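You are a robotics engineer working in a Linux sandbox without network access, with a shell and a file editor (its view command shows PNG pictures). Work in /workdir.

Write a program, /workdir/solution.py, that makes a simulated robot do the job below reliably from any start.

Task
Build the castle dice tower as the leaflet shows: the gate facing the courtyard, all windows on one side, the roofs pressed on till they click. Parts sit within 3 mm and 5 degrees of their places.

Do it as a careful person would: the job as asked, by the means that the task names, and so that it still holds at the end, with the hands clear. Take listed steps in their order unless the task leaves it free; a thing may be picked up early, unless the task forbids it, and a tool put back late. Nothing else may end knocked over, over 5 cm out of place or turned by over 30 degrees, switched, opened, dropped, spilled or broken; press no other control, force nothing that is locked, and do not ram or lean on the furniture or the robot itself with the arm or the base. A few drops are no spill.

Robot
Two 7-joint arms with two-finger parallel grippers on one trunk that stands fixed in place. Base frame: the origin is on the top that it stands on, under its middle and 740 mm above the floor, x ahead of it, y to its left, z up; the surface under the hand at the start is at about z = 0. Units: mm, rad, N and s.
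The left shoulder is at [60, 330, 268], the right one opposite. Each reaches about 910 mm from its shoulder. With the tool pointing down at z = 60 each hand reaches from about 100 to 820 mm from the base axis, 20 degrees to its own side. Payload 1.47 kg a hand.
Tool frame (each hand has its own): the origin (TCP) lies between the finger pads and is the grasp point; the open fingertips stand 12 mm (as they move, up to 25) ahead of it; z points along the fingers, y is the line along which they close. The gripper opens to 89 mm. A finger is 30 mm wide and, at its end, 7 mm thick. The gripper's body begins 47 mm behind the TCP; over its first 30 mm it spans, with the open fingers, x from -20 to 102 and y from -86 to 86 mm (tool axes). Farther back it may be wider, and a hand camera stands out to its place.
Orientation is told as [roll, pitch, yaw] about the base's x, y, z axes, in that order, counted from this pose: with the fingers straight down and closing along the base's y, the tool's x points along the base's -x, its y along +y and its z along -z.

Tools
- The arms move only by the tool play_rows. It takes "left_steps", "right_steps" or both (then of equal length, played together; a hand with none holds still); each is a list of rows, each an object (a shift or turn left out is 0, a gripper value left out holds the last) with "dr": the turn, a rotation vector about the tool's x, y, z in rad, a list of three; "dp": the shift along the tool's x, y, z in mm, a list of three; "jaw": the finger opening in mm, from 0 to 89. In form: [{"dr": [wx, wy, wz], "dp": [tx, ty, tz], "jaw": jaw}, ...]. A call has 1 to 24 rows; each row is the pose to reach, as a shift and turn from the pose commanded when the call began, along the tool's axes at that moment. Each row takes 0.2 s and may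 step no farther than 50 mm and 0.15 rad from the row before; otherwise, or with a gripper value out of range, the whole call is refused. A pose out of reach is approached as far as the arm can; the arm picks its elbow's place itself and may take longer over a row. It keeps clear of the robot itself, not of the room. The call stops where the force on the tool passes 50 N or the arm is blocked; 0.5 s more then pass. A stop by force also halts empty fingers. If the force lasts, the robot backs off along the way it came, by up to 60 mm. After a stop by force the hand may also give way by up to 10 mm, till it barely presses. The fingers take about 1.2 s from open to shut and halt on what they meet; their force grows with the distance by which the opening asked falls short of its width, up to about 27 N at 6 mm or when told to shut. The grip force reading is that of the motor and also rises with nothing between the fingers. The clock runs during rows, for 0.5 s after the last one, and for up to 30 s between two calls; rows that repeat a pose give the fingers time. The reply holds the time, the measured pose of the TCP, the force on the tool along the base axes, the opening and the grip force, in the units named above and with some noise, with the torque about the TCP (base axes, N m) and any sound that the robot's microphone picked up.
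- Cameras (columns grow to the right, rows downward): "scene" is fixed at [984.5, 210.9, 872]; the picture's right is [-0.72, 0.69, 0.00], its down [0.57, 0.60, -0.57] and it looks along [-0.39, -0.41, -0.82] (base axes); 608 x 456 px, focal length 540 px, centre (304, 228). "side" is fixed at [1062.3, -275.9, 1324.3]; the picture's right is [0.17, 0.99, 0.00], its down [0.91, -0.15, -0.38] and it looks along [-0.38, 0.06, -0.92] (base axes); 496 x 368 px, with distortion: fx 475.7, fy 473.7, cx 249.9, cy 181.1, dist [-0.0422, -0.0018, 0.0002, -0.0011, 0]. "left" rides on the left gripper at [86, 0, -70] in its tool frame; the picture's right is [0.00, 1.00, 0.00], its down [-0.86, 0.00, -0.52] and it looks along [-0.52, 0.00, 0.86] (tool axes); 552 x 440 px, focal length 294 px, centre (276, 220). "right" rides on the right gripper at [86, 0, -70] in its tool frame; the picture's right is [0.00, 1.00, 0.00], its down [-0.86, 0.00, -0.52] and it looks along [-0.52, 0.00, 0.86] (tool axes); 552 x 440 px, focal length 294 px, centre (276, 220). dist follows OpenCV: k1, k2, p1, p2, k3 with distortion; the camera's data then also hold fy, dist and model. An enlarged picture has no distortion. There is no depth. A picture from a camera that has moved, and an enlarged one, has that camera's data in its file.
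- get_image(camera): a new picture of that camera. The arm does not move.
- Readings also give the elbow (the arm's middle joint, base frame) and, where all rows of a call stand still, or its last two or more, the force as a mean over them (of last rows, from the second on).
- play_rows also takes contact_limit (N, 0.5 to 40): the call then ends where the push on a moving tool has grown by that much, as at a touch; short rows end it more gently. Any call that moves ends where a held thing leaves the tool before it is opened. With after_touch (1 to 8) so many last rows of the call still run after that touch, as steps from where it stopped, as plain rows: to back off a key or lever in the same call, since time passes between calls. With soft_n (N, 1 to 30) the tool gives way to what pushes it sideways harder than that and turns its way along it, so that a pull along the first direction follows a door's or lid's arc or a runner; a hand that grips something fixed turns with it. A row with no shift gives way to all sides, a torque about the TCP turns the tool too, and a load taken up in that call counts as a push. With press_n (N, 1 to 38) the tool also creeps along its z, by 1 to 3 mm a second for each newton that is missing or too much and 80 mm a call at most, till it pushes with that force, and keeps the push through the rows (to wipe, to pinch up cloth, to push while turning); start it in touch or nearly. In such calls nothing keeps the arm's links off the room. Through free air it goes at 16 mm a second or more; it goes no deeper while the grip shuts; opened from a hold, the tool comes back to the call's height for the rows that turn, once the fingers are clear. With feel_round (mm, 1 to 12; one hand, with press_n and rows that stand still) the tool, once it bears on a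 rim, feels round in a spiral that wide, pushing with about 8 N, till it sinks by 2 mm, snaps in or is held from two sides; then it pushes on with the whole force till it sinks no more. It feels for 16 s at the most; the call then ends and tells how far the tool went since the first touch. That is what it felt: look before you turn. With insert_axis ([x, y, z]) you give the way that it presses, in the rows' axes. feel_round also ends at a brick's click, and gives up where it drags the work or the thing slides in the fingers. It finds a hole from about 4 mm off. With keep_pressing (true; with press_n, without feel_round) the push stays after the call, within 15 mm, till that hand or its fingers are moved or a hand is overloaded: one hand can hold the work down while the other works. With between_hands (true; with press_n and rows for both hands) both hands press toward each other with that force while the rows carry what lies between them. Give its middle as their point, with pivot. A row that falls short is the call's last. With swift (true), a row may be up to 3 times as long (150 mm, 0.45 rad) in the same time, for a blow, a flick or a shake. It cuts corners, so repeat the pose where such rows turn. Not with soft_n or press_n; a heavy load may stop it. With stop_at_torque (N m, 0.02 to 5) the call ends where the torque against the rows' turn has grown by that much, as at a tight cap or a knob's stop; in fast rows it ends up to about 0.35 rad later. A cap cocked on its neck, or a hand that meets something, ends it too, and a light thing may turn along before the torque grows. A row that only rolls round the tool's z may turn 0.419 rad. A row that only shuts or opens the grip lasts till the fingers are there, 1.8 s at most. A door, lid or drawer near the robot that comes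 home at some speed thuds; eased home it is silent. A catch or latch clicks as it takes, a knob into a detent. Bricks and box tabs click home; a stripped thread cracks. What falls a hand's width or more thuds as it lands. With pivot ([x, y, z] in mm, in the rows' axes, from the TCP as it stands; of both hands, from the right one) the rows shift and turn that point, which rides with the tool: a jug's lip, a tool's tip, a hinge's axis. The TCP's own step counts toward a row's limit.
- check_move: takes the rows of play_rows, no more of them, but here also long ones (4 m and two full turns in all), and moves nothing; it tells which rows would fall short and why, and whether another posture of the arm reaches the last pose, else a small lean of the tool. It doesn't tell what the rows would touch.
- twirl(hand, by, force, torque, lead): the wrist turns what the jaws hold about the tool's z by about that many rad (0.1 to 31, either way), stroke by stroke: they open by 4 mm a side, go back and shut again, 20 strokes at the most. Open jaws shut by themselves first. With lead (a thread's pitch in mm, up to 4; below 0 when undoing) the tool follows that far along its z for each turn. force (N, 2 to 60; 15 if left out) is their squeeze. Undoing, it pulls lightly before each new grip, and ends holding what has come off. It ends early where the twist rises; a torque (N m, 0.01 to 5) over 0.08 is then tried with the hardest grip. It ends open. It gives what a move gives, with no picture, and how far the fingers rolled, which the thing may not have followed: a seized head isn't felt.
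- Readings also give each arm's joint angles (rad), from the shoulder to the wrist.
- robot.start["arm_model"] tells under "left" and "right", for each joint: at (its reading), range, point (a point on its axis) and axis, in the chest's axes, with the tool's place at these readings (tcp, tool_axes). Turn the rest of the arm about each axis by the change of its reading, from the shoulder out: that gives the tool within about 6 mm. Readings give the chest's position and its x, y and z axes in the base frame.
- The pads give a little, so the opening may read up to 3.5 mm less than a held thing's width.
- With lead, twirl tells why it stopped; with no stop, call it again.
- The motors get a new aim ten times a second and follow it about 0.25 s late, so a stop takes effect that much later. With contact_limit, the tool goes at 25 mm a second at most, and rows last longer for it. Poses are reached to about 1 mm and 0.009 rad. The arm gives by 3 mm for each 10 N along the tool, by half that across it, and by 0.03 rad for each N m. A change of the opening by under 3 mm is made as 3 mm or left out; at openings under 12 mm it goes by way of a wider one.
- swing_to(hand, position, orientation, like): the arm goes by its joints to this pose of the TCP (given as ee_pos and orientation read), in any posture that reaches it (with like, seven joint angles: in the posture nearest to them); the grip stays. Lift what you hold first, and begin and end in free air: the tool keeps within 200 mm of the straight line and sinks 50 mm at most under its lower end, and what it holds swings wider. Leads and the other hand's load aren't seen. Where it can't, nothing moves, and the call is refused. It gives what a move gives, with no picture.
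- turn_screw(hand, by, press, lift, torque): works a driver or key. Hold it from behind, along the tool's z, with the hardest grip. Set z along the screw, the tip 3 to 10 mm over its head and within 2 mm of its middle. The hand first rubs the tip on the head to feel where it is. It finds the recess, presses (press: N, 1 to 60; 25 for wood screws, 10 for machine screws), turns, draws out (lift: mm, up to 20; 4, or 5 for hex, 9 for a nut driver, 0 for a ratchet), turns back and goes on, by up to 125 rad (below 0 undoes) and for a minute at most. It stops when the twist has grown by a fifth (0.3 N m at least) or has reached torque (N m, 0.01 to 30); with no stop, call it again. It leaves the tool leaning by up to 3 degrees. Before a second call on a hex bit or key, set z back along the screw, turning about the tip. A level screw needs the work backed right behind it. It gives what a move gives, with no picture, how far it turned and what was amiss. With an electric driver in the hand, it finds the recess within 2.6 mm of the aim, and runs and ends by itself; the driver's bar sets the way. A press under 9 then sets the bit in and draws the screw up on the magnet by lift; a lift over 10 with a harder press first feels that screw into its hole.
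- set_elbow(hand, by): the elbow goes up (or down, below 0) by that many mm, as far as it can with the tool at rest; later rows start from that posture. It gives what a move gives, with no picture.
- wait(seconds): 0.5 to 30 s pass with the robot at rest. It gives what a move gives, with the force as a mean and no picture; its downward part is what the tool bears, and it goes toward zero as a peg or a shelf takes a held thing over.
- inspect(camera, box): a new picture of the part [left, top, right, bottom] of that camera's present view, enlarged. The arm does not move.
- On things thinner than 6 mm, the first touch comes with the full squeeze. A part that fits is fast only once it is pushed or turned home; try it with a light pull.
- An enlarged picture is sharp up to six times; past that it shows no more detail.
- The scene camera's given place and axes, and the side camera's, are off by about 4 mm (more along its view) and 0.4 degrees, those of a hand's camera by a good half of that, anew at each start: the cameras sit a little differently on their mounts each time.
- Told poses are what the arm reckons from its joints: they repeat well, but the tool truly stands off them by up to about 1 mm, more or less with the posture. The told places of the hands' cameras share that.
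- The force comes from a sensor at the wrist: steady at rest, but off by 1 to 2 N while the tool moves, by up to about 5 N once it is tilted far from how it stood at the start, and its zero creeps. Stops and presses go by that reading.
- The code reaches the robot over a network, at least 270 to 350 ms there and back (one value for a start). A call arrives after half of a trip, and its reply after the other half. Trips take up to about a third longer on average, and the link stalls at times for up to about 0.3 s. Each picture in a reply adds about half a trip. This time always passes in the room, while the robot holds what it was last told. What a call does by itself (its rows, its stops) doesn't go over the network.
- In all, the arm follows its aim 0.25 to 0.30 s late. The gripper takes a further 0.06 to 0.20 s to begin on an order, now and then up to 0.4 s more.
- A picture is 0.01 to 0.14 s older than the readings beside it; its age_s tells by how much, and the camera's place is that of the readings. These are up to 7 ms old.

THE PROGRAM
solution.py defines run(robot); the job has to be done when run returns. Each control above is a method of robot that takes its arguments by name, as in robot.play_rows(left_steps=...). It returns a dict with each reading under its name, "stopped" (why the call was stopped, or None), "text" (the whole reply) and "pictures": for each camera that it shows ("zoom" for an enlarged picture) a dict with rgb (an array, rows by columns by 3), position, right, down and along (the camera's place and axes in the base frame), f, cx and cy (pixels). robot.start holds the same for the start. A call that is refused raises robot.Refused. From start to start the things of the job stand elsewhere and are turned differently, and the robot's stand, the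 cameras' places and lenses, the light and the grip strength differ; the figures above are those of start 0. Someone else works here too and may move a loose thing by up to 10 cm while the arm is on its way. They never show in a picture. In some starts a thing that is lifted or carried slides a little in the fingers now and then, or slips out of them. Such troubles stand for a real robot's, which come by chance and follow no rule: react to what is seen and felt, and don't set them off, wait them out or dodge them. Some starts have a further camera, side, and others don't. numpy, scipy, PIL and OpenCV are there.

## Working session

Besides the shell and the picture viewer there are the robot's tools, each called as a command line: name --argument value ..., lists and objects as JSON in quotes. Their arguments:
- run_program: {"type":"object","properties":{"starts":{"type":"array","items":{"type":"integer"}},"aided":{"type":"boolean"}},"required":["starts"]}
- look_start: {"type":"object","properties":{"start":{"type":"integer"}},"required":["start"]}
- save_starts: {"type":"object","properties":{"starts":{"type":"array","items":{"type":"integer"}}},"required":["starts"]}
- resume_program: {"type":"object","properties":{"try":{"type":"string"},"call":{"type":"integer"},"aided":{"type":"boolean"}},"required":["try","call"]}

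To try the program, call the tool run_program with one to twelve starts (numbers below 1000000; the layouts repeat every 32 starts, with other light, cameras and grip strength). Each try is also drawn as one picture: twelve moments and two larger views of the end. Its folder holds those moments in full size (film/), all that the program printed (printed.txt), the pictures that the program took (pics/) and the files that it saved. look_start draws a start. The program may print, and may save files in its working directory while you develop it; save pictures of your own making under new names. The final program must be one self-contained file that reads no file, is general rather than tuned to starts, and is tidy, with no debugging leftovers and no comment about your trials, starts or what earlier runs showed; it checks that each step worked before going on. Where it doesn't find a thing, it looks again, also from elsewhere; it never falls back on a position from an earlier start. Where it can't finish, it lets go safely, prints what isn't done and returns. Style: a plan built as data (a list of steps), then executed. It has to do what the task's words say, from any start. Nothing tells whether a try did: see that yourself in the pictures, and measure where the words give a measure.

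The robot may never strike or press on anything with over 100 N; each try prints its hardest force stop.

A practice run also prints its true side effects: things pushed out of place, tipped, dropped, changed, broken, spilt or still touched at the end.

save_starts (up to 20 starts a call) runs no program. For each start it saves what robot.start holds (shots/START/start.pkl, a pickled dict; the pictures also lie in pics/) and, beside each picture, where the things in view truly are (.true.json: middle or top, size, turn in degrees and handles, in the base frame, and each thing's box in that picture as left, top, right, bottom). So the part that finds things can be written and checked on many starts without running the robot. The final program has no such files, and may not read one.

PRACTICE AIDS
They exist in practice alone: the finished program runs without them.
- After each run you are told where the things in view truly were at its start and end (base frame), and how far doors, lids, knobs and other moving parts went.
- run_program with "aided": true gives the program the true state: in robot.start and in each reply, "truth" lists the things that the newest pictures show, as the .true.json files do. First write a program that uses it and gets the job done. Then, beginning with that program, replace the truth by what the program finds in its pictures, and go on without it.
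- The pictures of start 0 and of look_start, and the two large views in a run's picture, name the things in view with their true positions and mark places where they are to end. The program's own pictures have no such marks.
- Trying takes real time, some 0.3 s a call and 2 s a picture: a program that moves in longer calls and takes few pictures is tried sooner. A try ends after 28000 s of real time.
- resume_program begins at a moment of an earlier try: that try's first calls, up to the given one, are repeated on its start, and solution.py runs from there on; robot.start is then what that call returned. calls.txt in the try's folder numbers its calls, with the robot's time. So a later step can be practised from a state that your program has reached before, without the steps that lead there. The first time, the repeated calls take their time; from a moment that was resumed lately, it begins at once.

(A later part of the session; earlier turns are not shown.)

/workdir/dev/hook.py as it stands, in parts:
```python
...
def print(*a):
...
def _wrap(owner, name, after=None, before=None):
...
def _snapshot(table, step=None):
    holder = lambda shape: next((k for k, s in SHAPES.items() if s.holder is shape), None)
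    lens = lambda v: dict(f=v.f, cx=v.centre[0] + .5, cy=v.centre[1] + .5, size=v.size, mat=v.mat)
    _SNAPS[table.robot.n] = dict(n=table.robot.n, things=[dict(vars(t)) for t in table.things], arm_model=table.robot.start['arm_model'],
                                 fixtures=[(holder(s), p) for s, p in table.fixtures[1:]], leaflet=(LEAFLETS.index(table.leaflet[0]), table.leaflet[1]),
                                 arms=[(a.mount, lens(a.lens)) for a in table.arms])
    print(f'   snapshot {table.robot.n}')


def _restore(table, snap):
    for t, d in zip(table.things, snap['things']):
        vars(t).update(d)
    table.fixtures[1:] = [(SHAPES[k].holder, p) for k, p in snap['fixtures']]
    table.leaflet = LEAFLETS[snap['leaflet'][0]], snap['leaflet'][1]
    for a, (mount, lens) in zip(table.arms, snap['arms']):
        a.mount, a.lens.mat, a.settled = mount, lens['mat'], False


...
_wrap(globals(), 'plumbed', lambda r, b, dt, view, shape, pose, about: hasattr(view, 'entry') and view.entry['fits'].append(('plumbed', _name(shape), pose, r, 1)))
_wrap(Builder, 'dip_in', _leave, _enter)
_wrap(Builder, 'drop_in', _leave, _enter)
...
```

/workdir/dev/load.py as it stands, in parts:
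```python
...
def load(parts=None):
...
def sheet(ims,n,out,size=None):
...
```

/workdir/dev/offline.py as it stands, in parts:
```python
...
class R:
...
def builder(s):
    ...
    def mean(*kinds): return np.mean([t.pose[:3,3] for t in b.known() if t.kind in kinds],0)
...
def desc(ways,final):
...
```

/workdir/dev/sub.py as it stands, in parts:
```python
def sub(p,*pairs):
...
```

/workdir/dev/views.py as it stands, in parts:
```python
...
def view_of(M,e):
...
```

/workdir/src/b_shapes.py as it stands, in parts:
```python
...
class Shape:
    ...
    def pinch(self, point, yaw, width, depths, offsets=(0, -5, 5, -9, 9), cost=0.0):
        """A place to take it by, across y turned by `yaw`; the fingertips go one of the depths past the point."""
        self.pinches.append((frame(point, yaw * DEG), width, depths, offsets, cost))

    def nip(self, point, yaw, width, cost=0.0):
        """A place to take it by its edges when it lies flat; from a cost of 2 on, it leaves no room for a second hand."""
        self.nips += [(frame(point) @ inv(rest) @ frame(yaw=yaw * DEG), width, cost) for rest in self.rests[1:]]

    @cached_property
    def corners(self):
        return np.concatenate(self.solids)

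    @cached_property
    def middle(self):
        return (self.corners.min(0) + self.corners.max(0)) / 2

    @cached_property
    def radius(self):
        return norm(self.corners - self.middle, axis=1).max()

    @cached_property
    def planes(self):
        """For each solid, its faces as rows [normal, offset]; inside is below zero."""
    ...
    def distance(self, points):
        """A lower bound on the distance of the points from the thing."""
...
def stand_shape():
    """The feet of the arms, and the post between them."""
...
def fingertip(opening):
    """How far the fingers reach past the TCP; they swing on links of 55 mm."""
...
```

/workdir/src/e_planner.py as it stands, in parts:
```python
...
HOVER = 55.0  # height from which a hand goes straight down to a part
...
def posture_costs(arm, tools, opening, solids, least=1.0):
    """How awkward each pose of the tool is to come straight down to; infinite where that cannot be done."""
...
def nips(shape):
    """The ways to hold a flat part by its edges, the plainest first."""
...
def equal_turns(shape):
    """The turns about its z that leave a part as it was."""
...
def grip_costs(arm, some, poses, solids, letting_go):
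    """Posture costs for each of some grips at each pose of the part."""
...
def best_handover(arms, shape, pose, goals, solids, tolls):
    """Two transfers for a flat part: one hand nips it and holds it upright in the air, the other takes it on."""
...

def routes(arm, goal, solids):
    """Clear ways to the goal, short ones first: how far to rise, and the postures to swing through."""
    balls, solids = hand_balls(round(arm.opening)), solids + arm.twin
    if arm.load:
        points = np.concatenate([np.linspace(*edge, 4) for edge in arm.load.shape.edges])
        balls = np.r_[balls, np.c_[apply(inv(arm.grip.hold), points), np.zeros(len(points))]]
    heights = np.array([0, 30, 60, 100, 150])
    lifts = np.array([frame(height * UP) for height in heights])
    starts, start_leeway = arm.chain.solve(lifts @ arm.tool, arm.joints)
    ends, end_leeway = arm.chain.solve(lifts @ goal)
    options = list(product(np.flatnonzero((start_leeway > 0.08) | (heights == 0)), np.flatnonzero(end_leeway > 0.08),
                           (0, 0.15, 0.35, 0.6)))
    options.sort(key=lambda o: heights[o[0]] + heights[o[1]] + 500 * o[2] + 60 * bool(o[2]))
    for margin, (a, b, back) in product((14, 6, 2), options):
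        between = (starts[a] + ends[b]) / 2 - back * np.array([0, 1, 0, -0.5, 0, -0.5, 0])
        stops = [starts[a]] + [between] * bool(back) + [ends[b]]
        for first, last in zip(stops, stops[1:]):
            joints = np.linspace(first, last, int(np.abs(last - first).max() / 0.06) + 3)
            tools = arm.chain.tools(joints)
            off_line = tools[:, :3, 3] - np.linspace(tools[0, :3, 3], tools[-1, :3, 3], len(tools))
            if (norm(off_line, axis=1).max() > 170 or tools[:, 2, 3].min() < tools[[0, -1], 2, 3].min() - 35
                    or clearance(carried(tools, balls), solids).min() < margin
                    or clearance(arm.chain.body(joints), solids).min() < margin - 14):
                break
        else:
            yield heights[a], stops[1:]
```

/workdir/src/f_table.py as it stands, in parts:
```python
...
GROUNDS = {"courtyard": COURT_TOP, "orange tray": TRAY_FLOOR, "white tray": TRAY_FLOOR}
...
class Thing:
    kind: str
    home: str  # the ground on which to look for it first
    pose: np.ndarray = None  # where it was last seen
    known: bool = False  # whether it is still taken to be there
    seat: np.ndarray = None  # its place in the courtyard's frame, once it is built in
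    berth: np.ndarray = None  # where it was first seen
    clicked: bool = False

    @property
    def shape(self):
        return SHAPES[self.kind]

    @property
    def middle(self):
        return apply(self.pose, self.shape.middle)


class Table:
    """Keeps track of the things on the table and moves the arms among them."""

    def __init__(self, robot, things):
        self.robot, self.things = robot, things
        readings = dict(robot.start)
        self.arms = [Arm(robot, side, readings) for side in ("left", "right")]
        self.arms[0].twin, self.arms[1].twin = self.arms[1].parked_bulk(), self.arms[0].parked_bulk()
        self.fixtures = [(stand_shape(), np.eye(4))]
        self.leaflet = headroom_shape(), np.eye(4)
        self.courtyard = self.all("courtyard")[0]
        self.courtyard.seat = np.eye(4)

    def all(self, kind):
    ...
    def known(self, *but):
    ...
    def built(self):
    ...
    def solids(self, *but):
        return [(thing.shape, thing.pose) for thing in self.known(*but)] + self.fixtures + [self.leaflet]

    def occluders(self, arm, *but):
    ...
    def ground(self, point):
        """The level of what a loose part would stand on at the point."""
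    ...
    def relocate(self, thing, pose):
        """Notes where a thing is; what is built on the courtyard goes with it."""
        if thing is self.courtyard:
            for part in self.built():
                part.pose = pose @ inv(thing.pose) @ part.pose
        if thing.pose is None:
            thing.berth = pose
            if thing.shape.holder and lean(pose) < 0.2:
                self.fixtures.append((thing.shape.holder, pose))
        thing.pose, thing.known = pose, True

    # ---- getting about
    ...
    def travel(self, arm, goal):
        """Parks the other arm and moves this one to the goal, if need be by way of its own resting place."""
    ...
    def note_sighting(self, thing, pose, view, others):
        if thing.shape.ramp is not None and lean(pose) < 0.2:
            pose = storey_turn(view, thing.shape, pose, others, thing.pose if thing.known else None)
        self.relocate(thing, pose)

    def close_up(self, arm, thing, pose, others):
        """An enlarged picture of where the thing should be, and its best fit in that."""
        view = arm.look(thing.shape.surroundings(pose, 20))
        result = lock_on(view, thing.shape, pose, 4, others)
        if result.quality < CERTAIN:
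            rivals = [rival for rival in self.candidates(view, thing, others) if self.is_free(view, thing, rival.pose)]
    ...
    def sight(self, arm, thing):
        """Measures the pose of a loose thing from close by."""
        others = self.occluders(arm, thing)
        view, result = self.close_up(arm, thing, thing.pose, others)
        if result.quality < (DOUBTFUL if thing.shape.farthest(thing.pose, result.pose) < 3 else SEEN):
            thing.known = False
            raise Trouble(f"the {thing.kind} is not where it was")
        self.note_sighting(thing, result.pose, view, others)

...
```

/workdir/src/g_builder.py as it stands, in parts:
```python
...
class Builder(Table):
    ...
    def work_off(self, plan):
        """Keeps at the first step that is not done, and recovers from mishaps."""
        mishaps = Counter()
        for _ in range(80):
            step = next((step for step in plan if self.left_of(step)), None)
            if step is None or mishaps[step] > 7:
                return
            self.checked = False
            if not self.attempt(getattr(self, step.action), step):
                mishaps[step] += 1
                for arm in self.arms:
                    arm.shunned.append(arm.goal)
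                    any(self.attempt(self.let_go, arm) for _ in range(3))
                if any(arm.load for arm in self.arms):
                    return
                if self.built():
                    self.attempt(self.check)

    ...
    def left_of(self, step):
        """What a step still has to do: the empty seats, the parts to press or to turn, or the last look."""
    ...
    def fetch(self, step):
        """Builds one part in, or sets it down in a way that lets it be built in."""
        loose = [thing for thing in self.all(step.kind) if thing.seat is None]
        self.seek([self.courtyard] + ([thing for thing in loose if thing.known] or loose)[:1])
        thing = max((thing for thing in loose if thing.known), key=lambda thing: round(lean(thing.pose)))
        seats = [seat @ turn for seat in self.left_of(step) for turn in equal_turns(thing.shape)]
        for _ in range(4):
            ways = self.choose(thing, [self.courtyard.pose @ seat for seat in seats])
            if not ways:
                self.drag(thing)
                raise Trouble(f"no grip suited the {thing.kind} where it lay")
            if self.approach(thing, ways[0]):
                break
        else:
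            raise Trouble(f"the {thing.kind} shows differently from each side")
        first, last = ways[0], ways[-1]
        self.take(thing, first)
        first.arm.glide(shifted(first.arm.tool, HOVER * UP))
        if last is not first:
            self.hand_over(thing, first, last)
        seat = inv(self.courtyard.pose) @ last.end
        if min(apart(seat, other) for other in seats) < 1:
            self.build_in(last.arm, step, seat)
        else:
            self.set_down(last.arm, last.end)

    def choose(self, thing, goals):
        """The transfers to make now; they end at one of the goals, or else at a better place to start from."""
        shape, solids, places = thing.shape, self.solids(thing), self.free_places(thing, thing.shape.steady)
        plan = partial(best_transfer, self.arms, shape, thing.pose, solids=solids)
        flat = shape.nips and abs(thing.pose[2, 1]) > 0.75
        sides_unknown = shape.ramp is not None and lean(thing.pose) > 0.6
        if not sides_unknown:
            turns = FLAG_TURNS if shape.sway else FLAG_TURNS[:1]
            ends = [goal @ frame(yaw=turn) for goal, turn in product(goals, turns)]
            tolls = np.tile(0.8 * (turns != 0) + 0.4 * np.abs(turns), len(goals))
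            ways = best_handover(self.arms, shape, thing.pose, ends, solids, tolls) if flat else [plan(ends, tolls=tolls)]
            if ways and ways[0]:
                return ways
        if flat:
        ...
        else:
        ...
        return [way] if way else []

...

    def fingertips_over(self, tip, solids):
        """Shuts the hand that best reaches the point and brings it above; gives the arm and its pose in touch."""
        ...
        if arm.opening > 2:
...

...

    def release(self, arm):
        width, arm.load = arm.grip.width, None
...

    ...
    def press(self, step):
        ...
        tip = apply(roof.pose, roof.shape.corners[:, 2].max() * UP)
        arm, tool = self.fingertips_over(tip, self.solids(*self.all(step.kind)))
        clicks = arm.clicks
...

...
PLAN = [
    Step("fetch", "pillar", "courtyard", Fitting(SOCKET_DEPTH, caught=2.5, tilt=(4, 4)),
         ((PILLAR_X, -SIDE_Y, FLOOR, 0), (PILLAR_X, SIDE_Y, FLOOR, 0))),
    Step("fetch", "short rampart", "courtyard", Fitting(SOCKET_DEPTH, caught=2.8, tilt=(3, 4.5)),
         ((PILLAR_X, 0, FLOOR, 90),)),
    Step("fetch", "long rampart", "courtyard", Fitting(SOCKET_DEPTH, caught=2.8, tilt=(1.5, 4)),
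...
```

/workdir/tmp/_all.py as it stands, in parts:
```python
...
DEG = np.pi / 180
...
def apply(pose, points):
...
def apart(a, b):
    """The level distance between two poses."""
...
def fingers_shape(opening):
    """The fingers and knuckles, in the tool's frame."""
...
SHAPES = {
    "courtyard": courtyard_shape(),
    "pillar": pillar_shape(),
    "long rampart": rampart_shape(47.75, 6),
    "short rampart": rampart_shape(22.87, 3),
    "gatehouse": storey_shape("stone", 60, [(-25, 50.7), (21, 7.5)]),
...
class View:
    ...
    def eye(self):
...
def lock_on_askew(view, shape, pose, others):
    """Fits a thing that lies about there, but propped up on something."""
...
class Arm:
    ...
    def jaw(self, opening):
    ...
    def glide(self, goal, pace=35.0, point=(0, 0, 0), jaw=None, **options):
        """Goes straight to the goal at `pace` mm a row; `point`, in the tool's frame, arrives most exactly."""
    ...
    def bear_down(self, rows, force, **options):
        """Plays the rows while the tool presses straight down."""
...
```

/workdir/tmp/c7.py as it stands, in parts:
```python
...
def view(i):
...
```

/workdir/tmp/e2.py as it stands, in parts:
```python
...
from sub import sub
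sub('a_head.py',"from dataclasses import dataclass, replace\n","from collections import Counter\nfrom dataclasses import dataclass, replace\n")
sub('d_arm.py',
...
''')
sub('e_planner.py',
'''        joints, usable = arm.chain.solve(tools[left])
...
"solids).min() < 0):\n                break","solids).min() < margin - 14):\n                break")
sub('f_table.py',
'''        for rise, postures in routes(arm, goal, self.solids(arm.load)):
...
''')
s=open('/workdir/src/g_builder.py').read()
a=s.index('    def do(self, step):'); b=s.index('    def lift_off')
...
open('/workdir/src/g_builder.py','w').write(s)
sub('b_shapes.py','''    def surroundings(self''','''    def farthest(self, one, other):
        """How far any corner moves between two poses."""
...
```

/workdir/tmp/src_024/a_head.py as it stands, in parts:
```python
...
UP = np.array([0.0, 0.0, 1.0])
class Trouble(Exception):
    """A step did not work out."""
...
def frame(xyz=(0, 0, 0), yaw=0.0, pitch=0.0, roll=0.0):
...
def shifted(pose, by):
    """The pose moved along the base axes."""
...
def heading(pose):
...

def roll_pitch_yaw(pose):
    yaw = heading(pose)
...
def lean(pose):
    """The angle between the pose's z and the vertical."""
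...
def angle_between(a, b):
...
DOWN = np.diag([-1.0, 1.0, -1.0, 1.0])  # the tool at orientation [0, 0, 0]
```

```bash
cd /workdir && cat dev/load.py dev/views.py | head -70; cat dev/sub.py; cat > tmp/p5.py <<'E'
import sys; sys.path.insert(0,'/workdir/dev')
from load import *; from views import *
M=load(); globals().update({k:v for k,v in vars(M).items() if not k.startswith('__')})
np.set_printoptions(precision=1,suppress=True,linewidth=200)
for a in sys.argv[1:]:
    r,ii=a.split(':'); L=pickle.load(open(f'/workdir/runs/{r}/log.pkl','rb'))
    for i in map(int,ii.split(',')):
        e=L[i]; v=view_of(M,e)
        fits=[f for f in e['fits'] if f[0]!='note']
        who,k,p0,p1,q=fits[0]; sh=SHAPES[k]
        oth=[(SHAPES[kk],p) for kk,p,_,_ in e['things'] if not (kk==k and apart(p,p0)<25)]+[(fingers_shape(round(e['opening'])),e['tool'])]
        d=lambda p,q:f'q{q:.2f} mid{apply(p,sh.middle)} n{p[:3,1]*np.sign(p[2,1])/DEG}'
        t=time.time(); f=lock_on_askew(v,sh,p1,oth)
        print(r,i,k,'first',d(p1,q),'| was',d(fits[-1][3],fits[-1][4]),'| now',d(f.pose,f.quality),f'{time.time()-t:.1f}s')
E
OMP_NUM_THREADS=1 python tmp/p5.py 025_start2:36,43,44,50,51,56,57,63,64 025_start36:40,46,49,50,74,87 025_start3:28,41,45
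```

```text
import glob,pickle,json,sys,time
G={}
def load(parts=None):
    src=''.join(open(f).read() for f in sorted(glob.glob('/workdir/src/*.py')) if parts is None or f.split('/')[-1][0] in parts)
    open('/workdir/tmp/_all.py','w').write(src)
    sys.path.insert(0,'/workdir/tmp')
    import importlib; return importlib.import_module('_all')
def truth(s):
    T=[]
    for f in glob.glob(f'/workdir/shots/{s%32}/pics/*.true.json'):
        for t in json.load(open(f))['things']:
            if not any(u['name']==t['name'] and u['centre']==t['centre'] for u in T): T.append(t)
    return T
def start(s): return pickle.load(open(f'/workdir/shots/{s}/start.pkl','rb'))
def draw(view,items,im=None,gamma=.8):
    import cv2,numpy as np
    if im is None: im=(255*(view.rgb[...,::-1]/255.)**gamma).astype('u1').copy()
    for it in items:
        shape,pose=it[:2]; others=it[2] if len(it)>2 else ()
        _,px,_=view.edge_points(shape,pose,others)
        for u in px: cv2.circle(im,tuple(np.round(u*16).astype(int)),13,(0,255,0) if len(it)<4 else it[3],-1,cv2.LINE_AA,4)
    return im
def sheet(ims,n,out,size=None):
    import cv2,numpy as np
    size=size or ims[0].shape[1::-1]
    ims=[cv2.resize(i,size,interpolation=cv2.INTER_AREA) for i in ims]
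    while len(ims)%n: ims.append(ims[0]*0)
    cv2.imwrite(out,np.vstack([np.hstack(ims[i:i+n]) for i in range(0,len(ims),n)]))
import pickle,cv2,numpy as np
def view_of(M,e):
    return M.View(dict(f=e['f'],cx=e['cx'],cy=e['cy'],rgb=cv2.imdecode(e['png'],1)),e['pose'],e['mat'])
KIND={'courtyard':'courtyard','gatehouse':'gatehouse','beige':'beige storey','purple':'purple storey','crown':'crown','long':'long rampart','short':'short rampart','pillar':'pillar','red':'red pennant','yellow':'yellow pennant','roof':'roof'}
def kind_of(t): return [v for k,v in KIND.items() if k in t['name'].split()][0]
def true_pose(M,t):
    k=kind_of(t); sh=M.SHAPES[k]; yaw=np.radians(t['yaw'])
    if k=='short rampart': yaw+=np.pi/2
    rot=M.frame(yaw=yaw)
    if t['tilt']>20: rot=M.frame(yaw=yaw)@M.frame(pitch=np.radians(t['tilt']))
    return M.shifted(rot,np.array(t['centre'])-M.apply(rot,sh.middle))
def sub(p,*pairs):
    p='/workdir/src/'+p; s=open(p).read()
    for a,b in zip(pairs[::2],pairs[1::2]):
        assert s.count(a)==1,(p,a,s.count(a)); s=s.replace(a,b)
    open(p,'w').write(s)
025_start2 36 short rampart first q0.31 mid[658.9 190.9   6. ] n[-0.   0.1 57.3] | was q0.71 mid[658.7 190.6   8.4] n[13.8 -1.5 55.6] | now q0.71 mid[658.8 190.7   8.4] n[13.8 -1.4 55.6] 1.8s
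025_start2 43 short rampart first q0.44 mid[656.5 187.2   5.4] n[-0.1 -0.  57.3] | was q0.77 mid[656.9 187.9   9.6] n[16.6 -0.6 54.8] | now q0.77 mid[656.9 187.9   9.6] n[16.6 -0.6 54.8] 1.7s
025_start2 44 short rampart first q0.53 mid[655.  189.9   8.8] n[16.4 -0.3 54.9] | was q0.80 mid[657.  188.8  11.9] n[11.7  1.4 56.1] | now q0.80 mid[657.  188.8  11.9] n[11.7  1.4 56.1] 1.6s
025_start2 50 short rampart first q0.43 mid[656.5 187.3   5.6] n[-0.  -0.1 57.3] | was q0.78 mid[656.9 187.9   9.8] n[16.5 -0.6 54.9] | now q0.78 mid[656.9 187.9   9.8] n[16.5 -0.6 54.9] 1.7s
025_start2 51 short rampart first q0.71 mid[657.8 188.5  10.7] n[15.9 -0.6 55. ] | was q0.72 mid[657.8 188.5  10.8] n[15.6 -1.  55.1] | now q0.72 mid[657.8 188.5  10.8] n[15.6 -1.  55.1] 2.0s
025_start2 56 short rampart first q0.45 mid[656.5 187.    5.4] n[-0.  -0.1 57.3] | was q0.75 mid[656.9 187.8   9.6] n[16.5 -0.6 54.9] | now q0.75 mid[656.9 187.8   9.6] n[16.5 -0.6 54.9] 1.7s
025_start2 57 short rampart first q0.58 mid[654.8 190.2   8.5] n[16. -0. 55.] | was q0.81 mid[656.9 189.   11.8] n[11.6  1.3 56.1] | now q0.81 mid[656.9 189.   11.8] n[11.6  1.3 56.1] 1.6s
025_start2 63 short rampart first q0.42 mid[656.7 187.1   5.6] n[-0.1  0.1 57.3] | was q0.75 mid[657.1 187.8   9.6] n[16.3 -0.5 54.9] | now q0.75 mid[657.1 187.8   9.6] n[16.3 -0.5 54.9] 1.8s
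025_start2 64 short rampart first q0.70 mid[657.7 188.3  10.4] n[15.8 -0.6 55.1] | was q0.71 mid[657.8 188.3  10.1] n[15.4 -0.6 55.2] | now q0.71 mid[657.8 188.3  10.1] n[15.4 -0.6 55.2] 2.0s
025_start36 40 short rampart first q0.55 mid[639.8 139.3   5.4] n[-0.  -0.  57.3] | was q0.75 mid[639.8 139.    9.9] n[ -0.8 -19.1  54. ] | now q0.75 mid[639.8 139.    9.9] n[ -0.8 -19.1  54. ] 1.4s
025_start36 46 short rampart first q0.54 mid[668.1 135.7   6.7] n[ 0.1 -0.1 57.3] | was q0.82 mid[666.  135.7   7.4] n[12.5  2.  55.9] | now q0.82 mid[666.  135.7   7.4] n[12.5  2.  55.9] 1.4s
025_start36 49 short rampart first q0.46 mid[667.7 135.9   6.1] n[-0.1 -0.  57.3] | was q0.81 mid[667.1 136.    8.8] n[11.3  0.1 56.2] | now q0.68 mid[667.5 136.1   8. ] n[15.3  2.4 55.2] 1.4s
025_start36 50 short rampart first q0.82 mid[666.4 136.2   8.4] n[11.4  0.4 56.1] | was q0.82 mid[666.4 136.2   8.4] n[11.4  0.4 56.1] | now q0.77 mid[666.9 136.1   8.9] n[10.6  1.1 56.3] 1.4s
025_start36 74 long rampart first q0.75 mid[633.3  63.1  12.1] n[ 0.1 -0.  57.3] | was q0.36 mid[598.1  52.5  21. ] n[-57.2  -3.7   0.1] | now q0.82 mid[633.3  63.2  12. ] n[ 1.4 -0.5 57.3] 1.9s
025_start36 87 long rampart first q0.90 mid[633.9  62.6  12.2] n[ 2.9 -1.  57.2] | was q0.90 mid[633.9  62.6  12.2] n[ 2.9 -1.  57.2] | now q0.87 mid[633.9  62.6  12.5] n[ 2.2 -0.4 57.3] 1.5s
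025_start3 28 short rampart first q0.50 mid[647.7 187.3   9. ] n[-6.4 -0.2 56.9] | was q0.86 mid[647.5 186.8   8.6] n[ 1.9  1.6 57.2] | now q0.86 mid[647.5 186.8   8.6] n[ 1.9  1.6 57.2] 1.7s
025_start3 41 long rampart first q0.81 mid[651.   27.3  11.3] n[-0.3  0.2 57.3] | was q0.81 mid[651.   27.3  11.3] n[-0.3  0.2 57.3] | now q0.84 mid[651.1  27.3  11.3] n[-1.9  1.2 57.3] 1.6s
025_start3 45 long rampart first q0.67 mid[575.2  50.2   5.4] n[ 0.  -0.  57.3] | was q0.67 mid[575.2  50.2   5.4] n[ 0.  -0.  57.3] | now q0.65 mid[573.9  48.3   2.5] n[ 1.2  1.2 57.3] 1.9s
```

```bash
cd /workdir && cp -r src tmp/src_025 && cat > tmp/e.py <<'E'
import sys; sys.path.insert(0,'/workdir/dev')
from sub import sub
sub('b_shapes.py','''    @cached_property
    def middle(self):''','''    @cached_property
    def wires(self):
        """Points along all its edges."""
        return np.concatenate([np.linspace(a, b, int(norm(b - a) / 8) + 2) for a, b in self.edges])

    @cached_property
    def middle(self):''')
sub('e_planner.py','''        points = np.concatenate([np.linspace(*edge, 4) for edge in arm.load.shape.edges])
        balls = np.r_[balls, np.c_[apply(inv(arm.grip.hold), points), np.zeros(len(points))]]
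''','''        points = apply(inv(arm.grip.hold), arm.load.shape.wires)
        balls = np.r_[balls, np.c_[points, np.zeros(len(points))]]
''','''def routes(arm, goal, solids):''','''def drags(shape, pose, ground, solids):
    """The level shifts that a part is free to make, first those that bring it to the most room."""
    def gaps(points):
        return np.array([other.distance(apply(inv(place), points)) for other, place in solids])

    points = apply(pose, shape.wires)
    points[:, 2] = np.maximum(points[:, 2], ground + 3)
    axis = max(pose[:3, :3].T, key=lambda axis: -abs(axis[2]))
    closest, options = np.minimum(gaps(points).min(1), 0), []
    for turn, length in product(np.arange(0, 360, 30) * DEG, (20, 35, 50, 65)):
        shift = length * frame(yaw=np.arctan2(axis[1], axis[0]) + turn)[:3, 0]
        scrape = max((closest - gaps(points + share * shift).min(1)).max() for share in np.linspace(0, 1.1, 12))
        footprint = gaps((points + shift) * (1, 1, 0) + (ground + 5) * UP)
        room = np.minimum(footprint[footprint.max(1) > 2].min(0), 20)
        options.append((5 * max(0, scrape - 1) + 0.04 * length - room.mean() - 0.5 * room.min(), shift))
    return [shift for _, shift in sorted(options, key=lambda option: option[0])]


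def routes(arm, goal, solids):''')
sub('f_table.py','''    clicked: bool = False
''','''    missed: bool = False  # whether the fingers failed to get hold of it as it lies
    clicked: bool = False
''','''        return apply(self.pose, self.shape.middle)

''','''        return apply(self.pose, self.shape.middle)

    @property
    def flat(self):
        """Whether it is a thin part that lies on its face."""
        return bool(self.shape.nips) and abs(self.pose[2, 1]) > 0.75

''','''        self.fixtures = [(stand_shape(), np.eye(4))]
''','''        self.stand = stand_shape(), np.eye(4)
''','''        return [(thing.shape, thing.pose) for thing in self.known(*but)] + self.fixtures + [self.leaflet]
''','''        holders = [(thing.shape.holder, thing.berth) for thing in self.things
                   if thing.shape.holder and thing.berth is not None and lean(thing.berth) < 0.2]
        return [(thing.shape, thing.pose) for thing in self.known(*but)] + holders + [self.stand, self.leaflet]
''','''        """Notes where a thing is; what is built on the courtyard goes with it."""
        if thing is self.courtyard:
            for part in self.built():
                part.pose = pose @ inv(thing.pose) @ part.pose
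        if thing.pose is None:
            thing.berth = pose
            if thing.shape.holder and lean(pose) < 0.2:
                self.fixtures.append((thing.shape.holder, pose))
        thing.pose, thing.known = pose, True
''','''        """Notes where a thing is; what is built on the courtyard goes with it, and a tray's holders with the tray."""
        if thing.pose is None:
            thing.berth = pose
        elif thing is self.courtyard:
            for part in self.built():
                part.pose = pose @ inv(thing.pose) @ part.pose
        elif thing.kind in GROUNDS:
            pose = min(pose, pose @ frame(yaw=np.pi), key=partial(angle_between, thing.pose))
            for part in self.things:
                if part.home == thing.kind and part.berth is not None:
                    part.berth = levelled(pose) @ inv(levelled(thing.pose)) @ part.berth
        thing.pose, thing.known = pose, True
''','''        self.relocate(thing, pose)

    def close_up''','''        self.relocate(thing, pose)
        gap = apply(pose, thing.shape.corners)[:, 2].min() - self.ground(thing.middle)
        if thing.flat and gap < 2:
            ray = thing.middle - view.eye
            thing.pose = shifted(pose, -ray * gap / ray[2])

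    def close_up''')
sub('a_head.py','''def roll_pitch_yaw(pose):''','''def levelled(pose):
    """The pose's place and heading on the table."""
    return frame((*pose[:2, 3], 0), heading(pose))


def roll_pitch_yaw(pose):''')
sub('g_builder.py','''            ways = self.choose(thing, [self.courtyard.pose @ seat for seat in seats])
            if not ways:
''','''            ways = not thing.missed and self.choose(thing, [self.courtyard.pose @ seat for seat in seats])
            if not ways:
''','''        flat = shape.nips and abs(thing.pose[2, 1]) > 0.75
        sides_unknown''','''        flat, sides_unknown = thing.flat, shape.ramp is not None and lean(thing.pose) > 0.6
        XX''','''        XX = shape.ramp is not None and lean(thing.pose) > 0.6
''','','''            thing.known = False
            raise Trouble(f"the fingers did not''','''            thing.known, thing.missed = False, thing.flat
            raise Trouble(f"the fingers did not''','mishaps[step] > 7','mishaps[step] > 11')
s=open('/workdir/src/g_builder.py').read()
a=s.index('    def fingertips_over'); b=s.index('    def release')
s=s[:a]+'''    def fingertips_over(self, tip, solids, shifts=(0,), tilts=(0, -0.2, 0.2)):
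        """Shuts the hand that best reaches the point and the first of the shifts from it, and brings it above.

        Gives the arm, its pose in touch and that shift.
        """
        tools = np.array([frame(tip, yaw, tilt) @ DOWN @ frame((0, 0, -fingertip(0)))
                          for yaw, tilt in product(np.arange(0, 360, 15) * DEG, tilts)])
        for shift in shifts:
            costs = np.array([np.max([posture_costs(arm, frame(share * shift) @ tools, 0, solids) for share in (0, 0.5, 1)], 0)
                              + [arm.resting + 0.3 * angle_between(arm.tool, tool) + 10 * lean(tool @ DOWN) for tool in tools]
                              for arm in self.arms])
            if np.isfinite(costs.min()):
                which, how = np.unravel_index(costs.argmin(), costs.shape)
                arm, tool = self.arms[which], tools[how]
                if arm.opening > 2:
                    arm.jaw(0)
                self.travel(arm, shifted(tool, HOVER * UP))
                return arm, tool, shift
        raise Trouble("no hand reaches it with its fingertips")

    def drag(self, thing):
        """Draws a part toward more room, with the shut fingertips on top of it."""
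        solids, top = self.solids(thing), apply(thing.pose, thing.shape.corners)[:, 2].max()
        shifts = drags(thing.shape, thing.pose, self.ground(thing.middle), solids)
        thing.known = thing.missed = False
        arm, tool, shift = self.fingertips_over(np.r_[thing.middle[:2], top + 4], solids, shifts, np.linspace(-0.6, 0.6, 7))
        arm.glide(shifted(tool, 5 * UP))
        if arm.glide(shifted(tool, -20 * UP), pace=1, contact_limit=3)["stopped"]:
            arm.bear_down([{"dp": (shift @ arm.tool[:3, :3] * k / 22).tolist()} for k in range(1, 23)], 3, soft_n=6)
        arm.glide(shifted(arm.tool, HOVER * UP))

'''+s[b:]
s=s.replace('arm, tool = self.fingertips_over(tip, self.solids(*self.all(step.kind)))','arm, tool, _ = self.fingertips_over(tip, self.solids(*self.all(step.kind)))')
open('/workdir/src/g_builder.py','w').write(s)
s=open('/workdir/dev/hook.py').read()
s=s.replace("fixtures=[(holder(s), p) for s, p in table.fixtures[1:]], ","").replace("    table.fixtures[1:] = [(SHAPES[k].holder, p) for k, p in snap['fixtures']]\n","").replace("    holder = lambda shape: next((k for k, s in SHAPES.items() if s.holder is shape), None)\n","")
s=s.replace("_wrap(Builder, 'dip_in'","_wrap(Builder, 'fingertips_over', lambda r, b, dt, *a: np.any(r[2]) and print(f'== DRAG {r[2]} tilt {lean(r[1] @ DOWN) / DEG:.0f} w0 from ({dt:.0f}s)'))\n_wrap(Builder, 'dip_in'")
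open('/workdir/dev/hook.py','w').write(s)
E
python tmp/e.py && sed -i 's/shifts=(0,), tilts/shifts=(0 * UP,), tilts/' src/g_builder.py && sed -n '/def choose/,/return \[way\]/p' src/g_builder.py && dev/mk.sh && grep -n "snapshot" runs/025_start2/dev.txt runs/025_start3/dev.txt runs/025_start36/dev.txt runs/025_start51/dev.txt | awk -F'[/ ]+' '{a[$2]=a[$2]" "$NF} END{for(k in a)print k,a[k]}'
```

```text
    def choose(self, thing, goals):
        """The transfers to make now; they end at one of the goals, or else at a better place to start from."""
        shape, solids, places = thing.shape, self.solids(thing), self.free_places(thing, thing.shape.steady)
        plan = partial(best_transfer, self.arms, shape, thing.pose, solids=solids)
        flat, sides_unknown = thing.flat, shape.ramp is not None and lean(thing.pose) > 0.6
        if not sides_unknown:
            turns = FLAG_TURNS if shape.sway else FLAG_TURNS[:1]
            ends = [goal @ frame(yaw=turn) for goal, turn in product(goals, turns)]
            tolls = np.tile(0.8 * (turns != 0) + 0.4 * np.abs(turns), len(goals))
            ways = best_handover(self.arms, shape, thing.pose, ends, solids, tolls) if flat else [plan(ends, tolls=tolls)]
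            if ways and ways[0]:
                return ways
        if flat:
            way = plan([place for place in places if apart(place, thing.pose) > 50], holds=nips)
        else:
            way = (plan([place for place in places if not sides_unknown or lean(place) < 0.2], onward=goals)
                   or plan([place for place in places if lean(place) < lean(thing.pose) - 0.5]))
        return [way] if way else []
025_start51  24 34 42 69 89 104 135 147 160 187 207 222 265 279 287 303 330 356 374 390
025_start36  39 49 57 69 74 97 119 138 153 172 188 207 230 263 275 289 318 331 385 397 419 436
025_start2  27 36 44 66 90 112 125 141 165 188 210 233 257
025_start3  23 32 40 68 91 106 127 164 176 190 228 243 258 274 300 315
```

```bash
cd /workdir && cat > tmp/e.py <<'E'
import sys; sys.path.insert(0,'/workdir/dev')
from sub import sub
sub('e_planner.py','''        footprint = gaps((points + shift) * (1, 1, 0) + (ground + 5) * UP)
        room = np.minimum(footprint[footprint.max(1) > 2].min(0), 20)
        options.append((5 * max(0, scrape - 1) + 0.04 * length - room.mean() - 0.5 * room.min(), shift))
''','''        footprint = (points + shift) * (1, 1, 0) + (ground + 1) * UP
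        crowding = sum(np.mean(gaps(footprint + radius * UP).min(0) < radius) for radius in (1, 5, 10, 16))
        options.append((max(0, scrape - 1) + crowding + 0.003 * length, shift))
''')
sub('g_builder.py','''        flat, sides_unknown = thing.flat, shape.ramp is not None and lean(thing.pose) > 0.6
''','''        sides_unknown = shape.ramp is not None and lean(thing.pose) > 0.6
''','''            ways = best_handover(self.arms, shape, thing.pose, ends, solids, tolls) if flat else [plan(ends, tolls=tolls)]
''','''            if thing.flat:
                ways = best_handover(self.arms, shape, thing.pose, ends, solids, tolls)
            else:
                ways = [plan(ends, tolls=tolls)]
''','        if flat:\n','        if thing.flat:\n')
E
python tmp/e.py; cat > tmp/d1.py <<'E'
"""d1.py RUN n kind: plan of drags from a snapshot, drawn from above"""
import sys; sys.path.insert(0,'/workdir/dev')
from offline import *
ims=[]
for a in sys.argv[1:]:
    run,n,kind=a.split(':'); s=int(run.split('start')[1])
    L=pickle.load(open(f'/workdir/runs/{run}/log.pkl','rb')); e=L[int(n)]
    snaps=pickle.load(open(f'/workdir/runs/{run}/snaps.pkl','rb')); snap=snaps[max(k for k in snaps if k<=e['n'])]
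    b=builder(s%32)
    for t,d in zip(b.things,snap['things']): vars(t).update(d)
    note=[f for f in e['fits'] if f[0]=='note' and kind in f[1]][-1]
    t=[t for t in b.things if kind in t.kind and t.seat is None]; t=min(t,key=lambda t:apart(t.pose,note[3]))
    b.note_sighting(t,note[3],view_of(M,e),[])
    t0=time.time(); sh=drags(t.shape,t.pose,b.ground(t.middle),b.solids(t)); dt=time.time()-t0
    step=[s for s in PLAN if s.kind==t.kind][0]
    goals=[b.courtyard.pose@seat@turn for seat in b.left_of(step) for turn in equal_turns(t.shape)]
    p0=t.pose; now=desc(b.choose(t,goals),1)
    top=apply(t.pose,t.shape.corners)[:,2].max()
    try: arm,tool,shift=b.fingertips_over(np.r_[t.middle[:2],top+4],b.solids(t),sh,np.linspace(-.6,.6,7)); msg=f'{arm.side} tilt {lean(tool@DOWN)/DEG:.0f}'
    except Trouble as x: shift=sh[0]; msg=str(x)
    t.pose=shifted(p0,shift); print(a,t.middle-shift,'now',now,'|',np.array(sh[:3]).tolist() and [x[:2].round().tolist() for x in sh[:3]],'took',shift,msg,'then',desc(b.choose(t,goals),1),f'{dt:.1f}s')
    im=np.full((500,500,3),255,'u1'); c=apply(p0,t.shape.middle); px=lambda P:np.int32((P[:,:2]-c[:2])*(2,-2)+250)
    for shp,pose in b.solids(t)[:-1]:
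        for so in shp.solids: cv2.polylines(im,[cv2.convexHull(px(apply(pose,so)))],True,(0,0,0))
    for pose,col in ((p0,(0,0,255)),(t.pose,(0,160,0))):
        for so in t.shape.solids: cv2.polylines(im,[cv2.convexHull(px(apply(pose,so)))],True,col)
    ims.append(im)
sheet(ims,4,'/workdir/tmp/a.png')
E
OMP_NUM_THREADS=1 python tmp/d1.py 025_start2:43:short 025_start2:44:short 025_start3:45:long 025_start36:40:short 025_start36:46:short 025_start36:49:short 025_start36:92:long 025_start51:51:yellow 2>&1 | tail -20
```

```text
025_start2:43:short [658.3  189.94  14.01] now l c0.8 t17>90+r c0.3 t0>0 | [[4.0, 65.0], [-29.0, 58.0], [36.0, 54.0]] took [ 3.61 64.9   0.  ] left tilt 0 then l c0.3 t17>90+r c0.3 t0>0 0.8s
025_start2:44:short [657.11 188.74  12.08] now l c0.7 t12>90+r c0.3 t0>0 | [[4.0, 65.0], [-29.0, 58.0], [36.0, 54.0]] took [ 3.79 64.89  0.  ] left tilt 0 then l c0.1 t12>90+r c0.3 t0>0 0.9s
025_start3:45:long [554.81  51.65   6.66] now NONE | [[11.0, 17.0], [9.0, -18.0], [3.0, 65.0]] took [10.73 16.88  0.  ] left tilt 0 then NONE 1.1s
025_start36:40:short [640.99 139.04  12.32] now NONE | [[17.0, -10.0], [20.0, 0.0], [10.0, -17.0]] took [17.35 -9.95  0.  ] left tilt 0 then l c0.6 t19>90+r c0.3 t0>0 0.8s
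025_start36:46:short [668.96 135.79  11.93] now l c2.6 t13>0 | [[65.0, 1.0], [-20.0, -0.0], [57.0, -31.0]] took [64.99  1.34  0.  ] left tilt 0 then NONE 0.8s
025_start36:49:short [668.48 136.04  10.91] now l c2.6 t11>0 | [[65.0, 1.0], [57.0, -32.0], [56.0, 33.0]] took [65.    0.68  0.  ] left tilt 0 then NONE 0.8s
025_start36:92:long [626.43  59.16   6.44] now NONE | [[1.0, -35.0], [0.0, -20.0], [1.0, -65.0]] took [  0.79 -34.99  -0.  ] left tilt 0 then NONE 1.1s
025_start51:51:yellow [ 80.57 184.77   7.25] now NONE | [[-24.0, 44.0], [-43.0, 26.0], [-55.0, 34.0]] took [17.59  9.51  0.  ] right tilt 34 then NONE 0.8s
```

View /workdir/tmp/a.png

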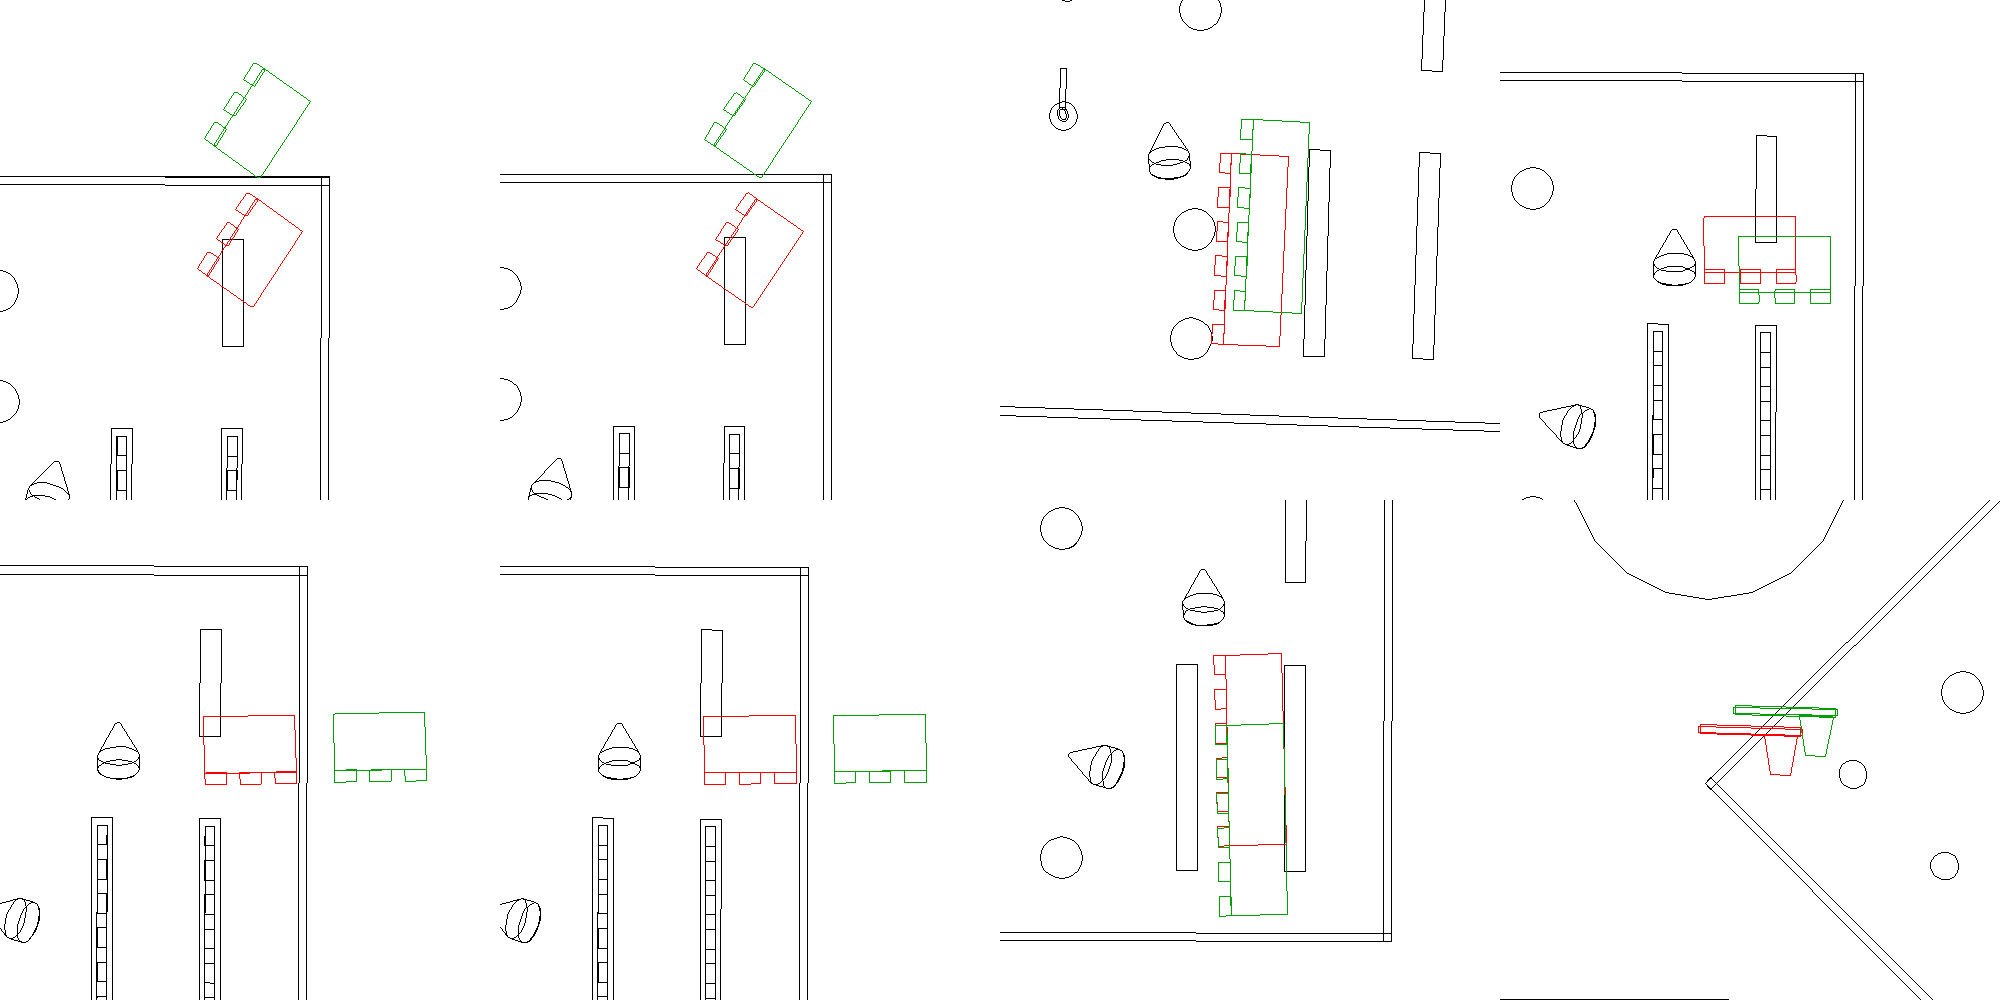

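```bash
cd /workdir && cat > tmp/e.py <<'E'
import sys; sys.path.insert(0,'/workdir/dev')
from sub import sub
s=open('/workdir/src/e_planner.py').read()
a=s.index('def drags'); b=s.index('def routes')
s=s[:a]+'''def drags(arms, shape, pose, ground, solids, fixed):
    """The level shifts of a part that run into nothing fixed, first those that bring it to the most room."""
    def gaps(points, solids):
        return np.min([other.distance(apply(inv(place), points)) for other, place in solids], axis=0)

    points = apply(pose, shape.wires)
    points[:, 2] = np.maximum(points[:, 2], ground + 2)
    axis = max(pose[:3, :3].T, key=lambda axis: -abs(axis[2]))
    free = points[gaps(points, fixed) > 0]
    shifts, costs = [], []
    for turn in np.arctan2(axis[1], axis[0]) + np.arange(0, 360, 30) * DEG:
        for length in range(3, 73, 3):
            shift = length * frame(yaw=turn)[:3, 0]
            if gaps(free + shift, fixed).min() < -1.2:
                break
            if length % 12 == 0:
                footprint = (points + shift) * (1, 1, 0) + (ground + 1) * UP
                costs.append(sum(np.mean(gaps(footprint + radius * UP, solids) < radius) for radius in (1, 5, 10, 16)))
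                shifts.append(shift)
    if not shifts:
        return []
    ends = [shifted(pose, shift) for shift in shifts]
    nipping = np.min([grip_costs(arm, nips(shape), ends, solids, letting_go=False) for arm in arms], (0, 1), initial=3)
    return [shifts[k] for k in np.argsort(costs + nipping + 0.002 * norm(shifts, axis=1))]


'''+s[b:]
open('/workdir/src/e_planner.py','w').write(s)
sub('g_builder.py','''        shifts = drags(thing.shape, thing.pose, self.ground(thing.middle), solids)
''','''        fixed = self.solids(*[part for part in self.things if part.seat is None and part.kind not in GROUNDS])
        shifts = drags(self.arms, thing.shape, thing.pose, self.ground(thing.middle), solids, fixed)
''')
E
python tmp/e.py; sed -i 's/sh=drags(t.shape,t.pose,b.ground(t.middle),b.solids(t))/sh=drags(b.arms,t.shape,t.pose,b.ground(t.middle),b.solids(t),b.solids(*[p for p in b.things if p.seat is None and p.kind not in GROUNDS]))/' tmp/d1.py;  OMP_NUM_THREADS=1 python tmp/d1.py 025_start2:43:short 025_start2:44:short 025_start3:45:long 025_start36:40:short 025_start36:46:short 025_start36:49:short 025_start36:92:long 025_start51:51:yellow 2>&1 | tail -20
```

```text
025_start2:43:short [658.3  189.94  14.01] now l c0.8 t17>90+r c0.3 t0>0 | [[-11.0, -5.0], [-12.0, 1.0], [-10.0, 7.0]] took [-10.71  -5.41   0.  ] left tilt 0 then l c0.3 t17>90+r c0.3 t0>0 0.3s
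025_start2:44:short [657.11 188.74  12.08] now l c0.7 t12>90+r c0.3 t0>0 | [[-12.0, 1.0], [-11.0, -5.0], [-10.0, 7.0]] took [-11.98   0.7    0.  ] left tilt 0 then l c0.4 t12>90+r c0.3 t0>0 0.3s
025_start3:45:long [554.81  51.65   6.66] now NONE | [[-72.0, 3.0], [3.0, 60.0], [3.0, 72.0]] took [ 2.57 59.94  0.  ] left tilt 0 then NONE 0.9s
025_start36:40:short [640.99 139.04  12.32] now NONE | [[-62.0, 36.0], [-52.0, 30.0], [10.0, -6.0]] took [-62.46  35.82   0.  ] left tilt 0 then l c1.2 t19>90+r c0.3 t0>0 0.4s
025_start36:46:short [668.96 135.79  11.93] now l c2.6 t13>0 | [[-12.0, -0.0], [-11.0, 6.0], [-10.0, -6.0]] took [-12.    -0.25   0.  ] left tilt 0 then l c1.1 t13>90+r c0.3 t0>0 0.4s
025_start36:49:short [668.48 136.04  10.91] now l c2.6 t11>0 | [[-12.0, -0.0], [-10.0, -6.0], [-10.0, 6.0]] took [-12.    -0.13   0.  ] left tilt 0 then l c0.5 t11>90+r c0.3 t0>0 0.3s
025_start36:92:long [626.43  59.16   6.44] now NONE | [[1.0, -24.0], [1.0, -36.0], [0.0, -12.0]] took [  0.54 -23.99  -0.  ] left tilt 0 then NONE 0.2s
025_start51:51:yellow [ 80.57 184.77   7.25] now NONE | [[11.0, -21.0], [-0.0, -12.0], [12.0, -0.0]] took [ 11.42 -21.11   0.  ] right tilt 23 then r c4.7 t5>0 0.3s
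```

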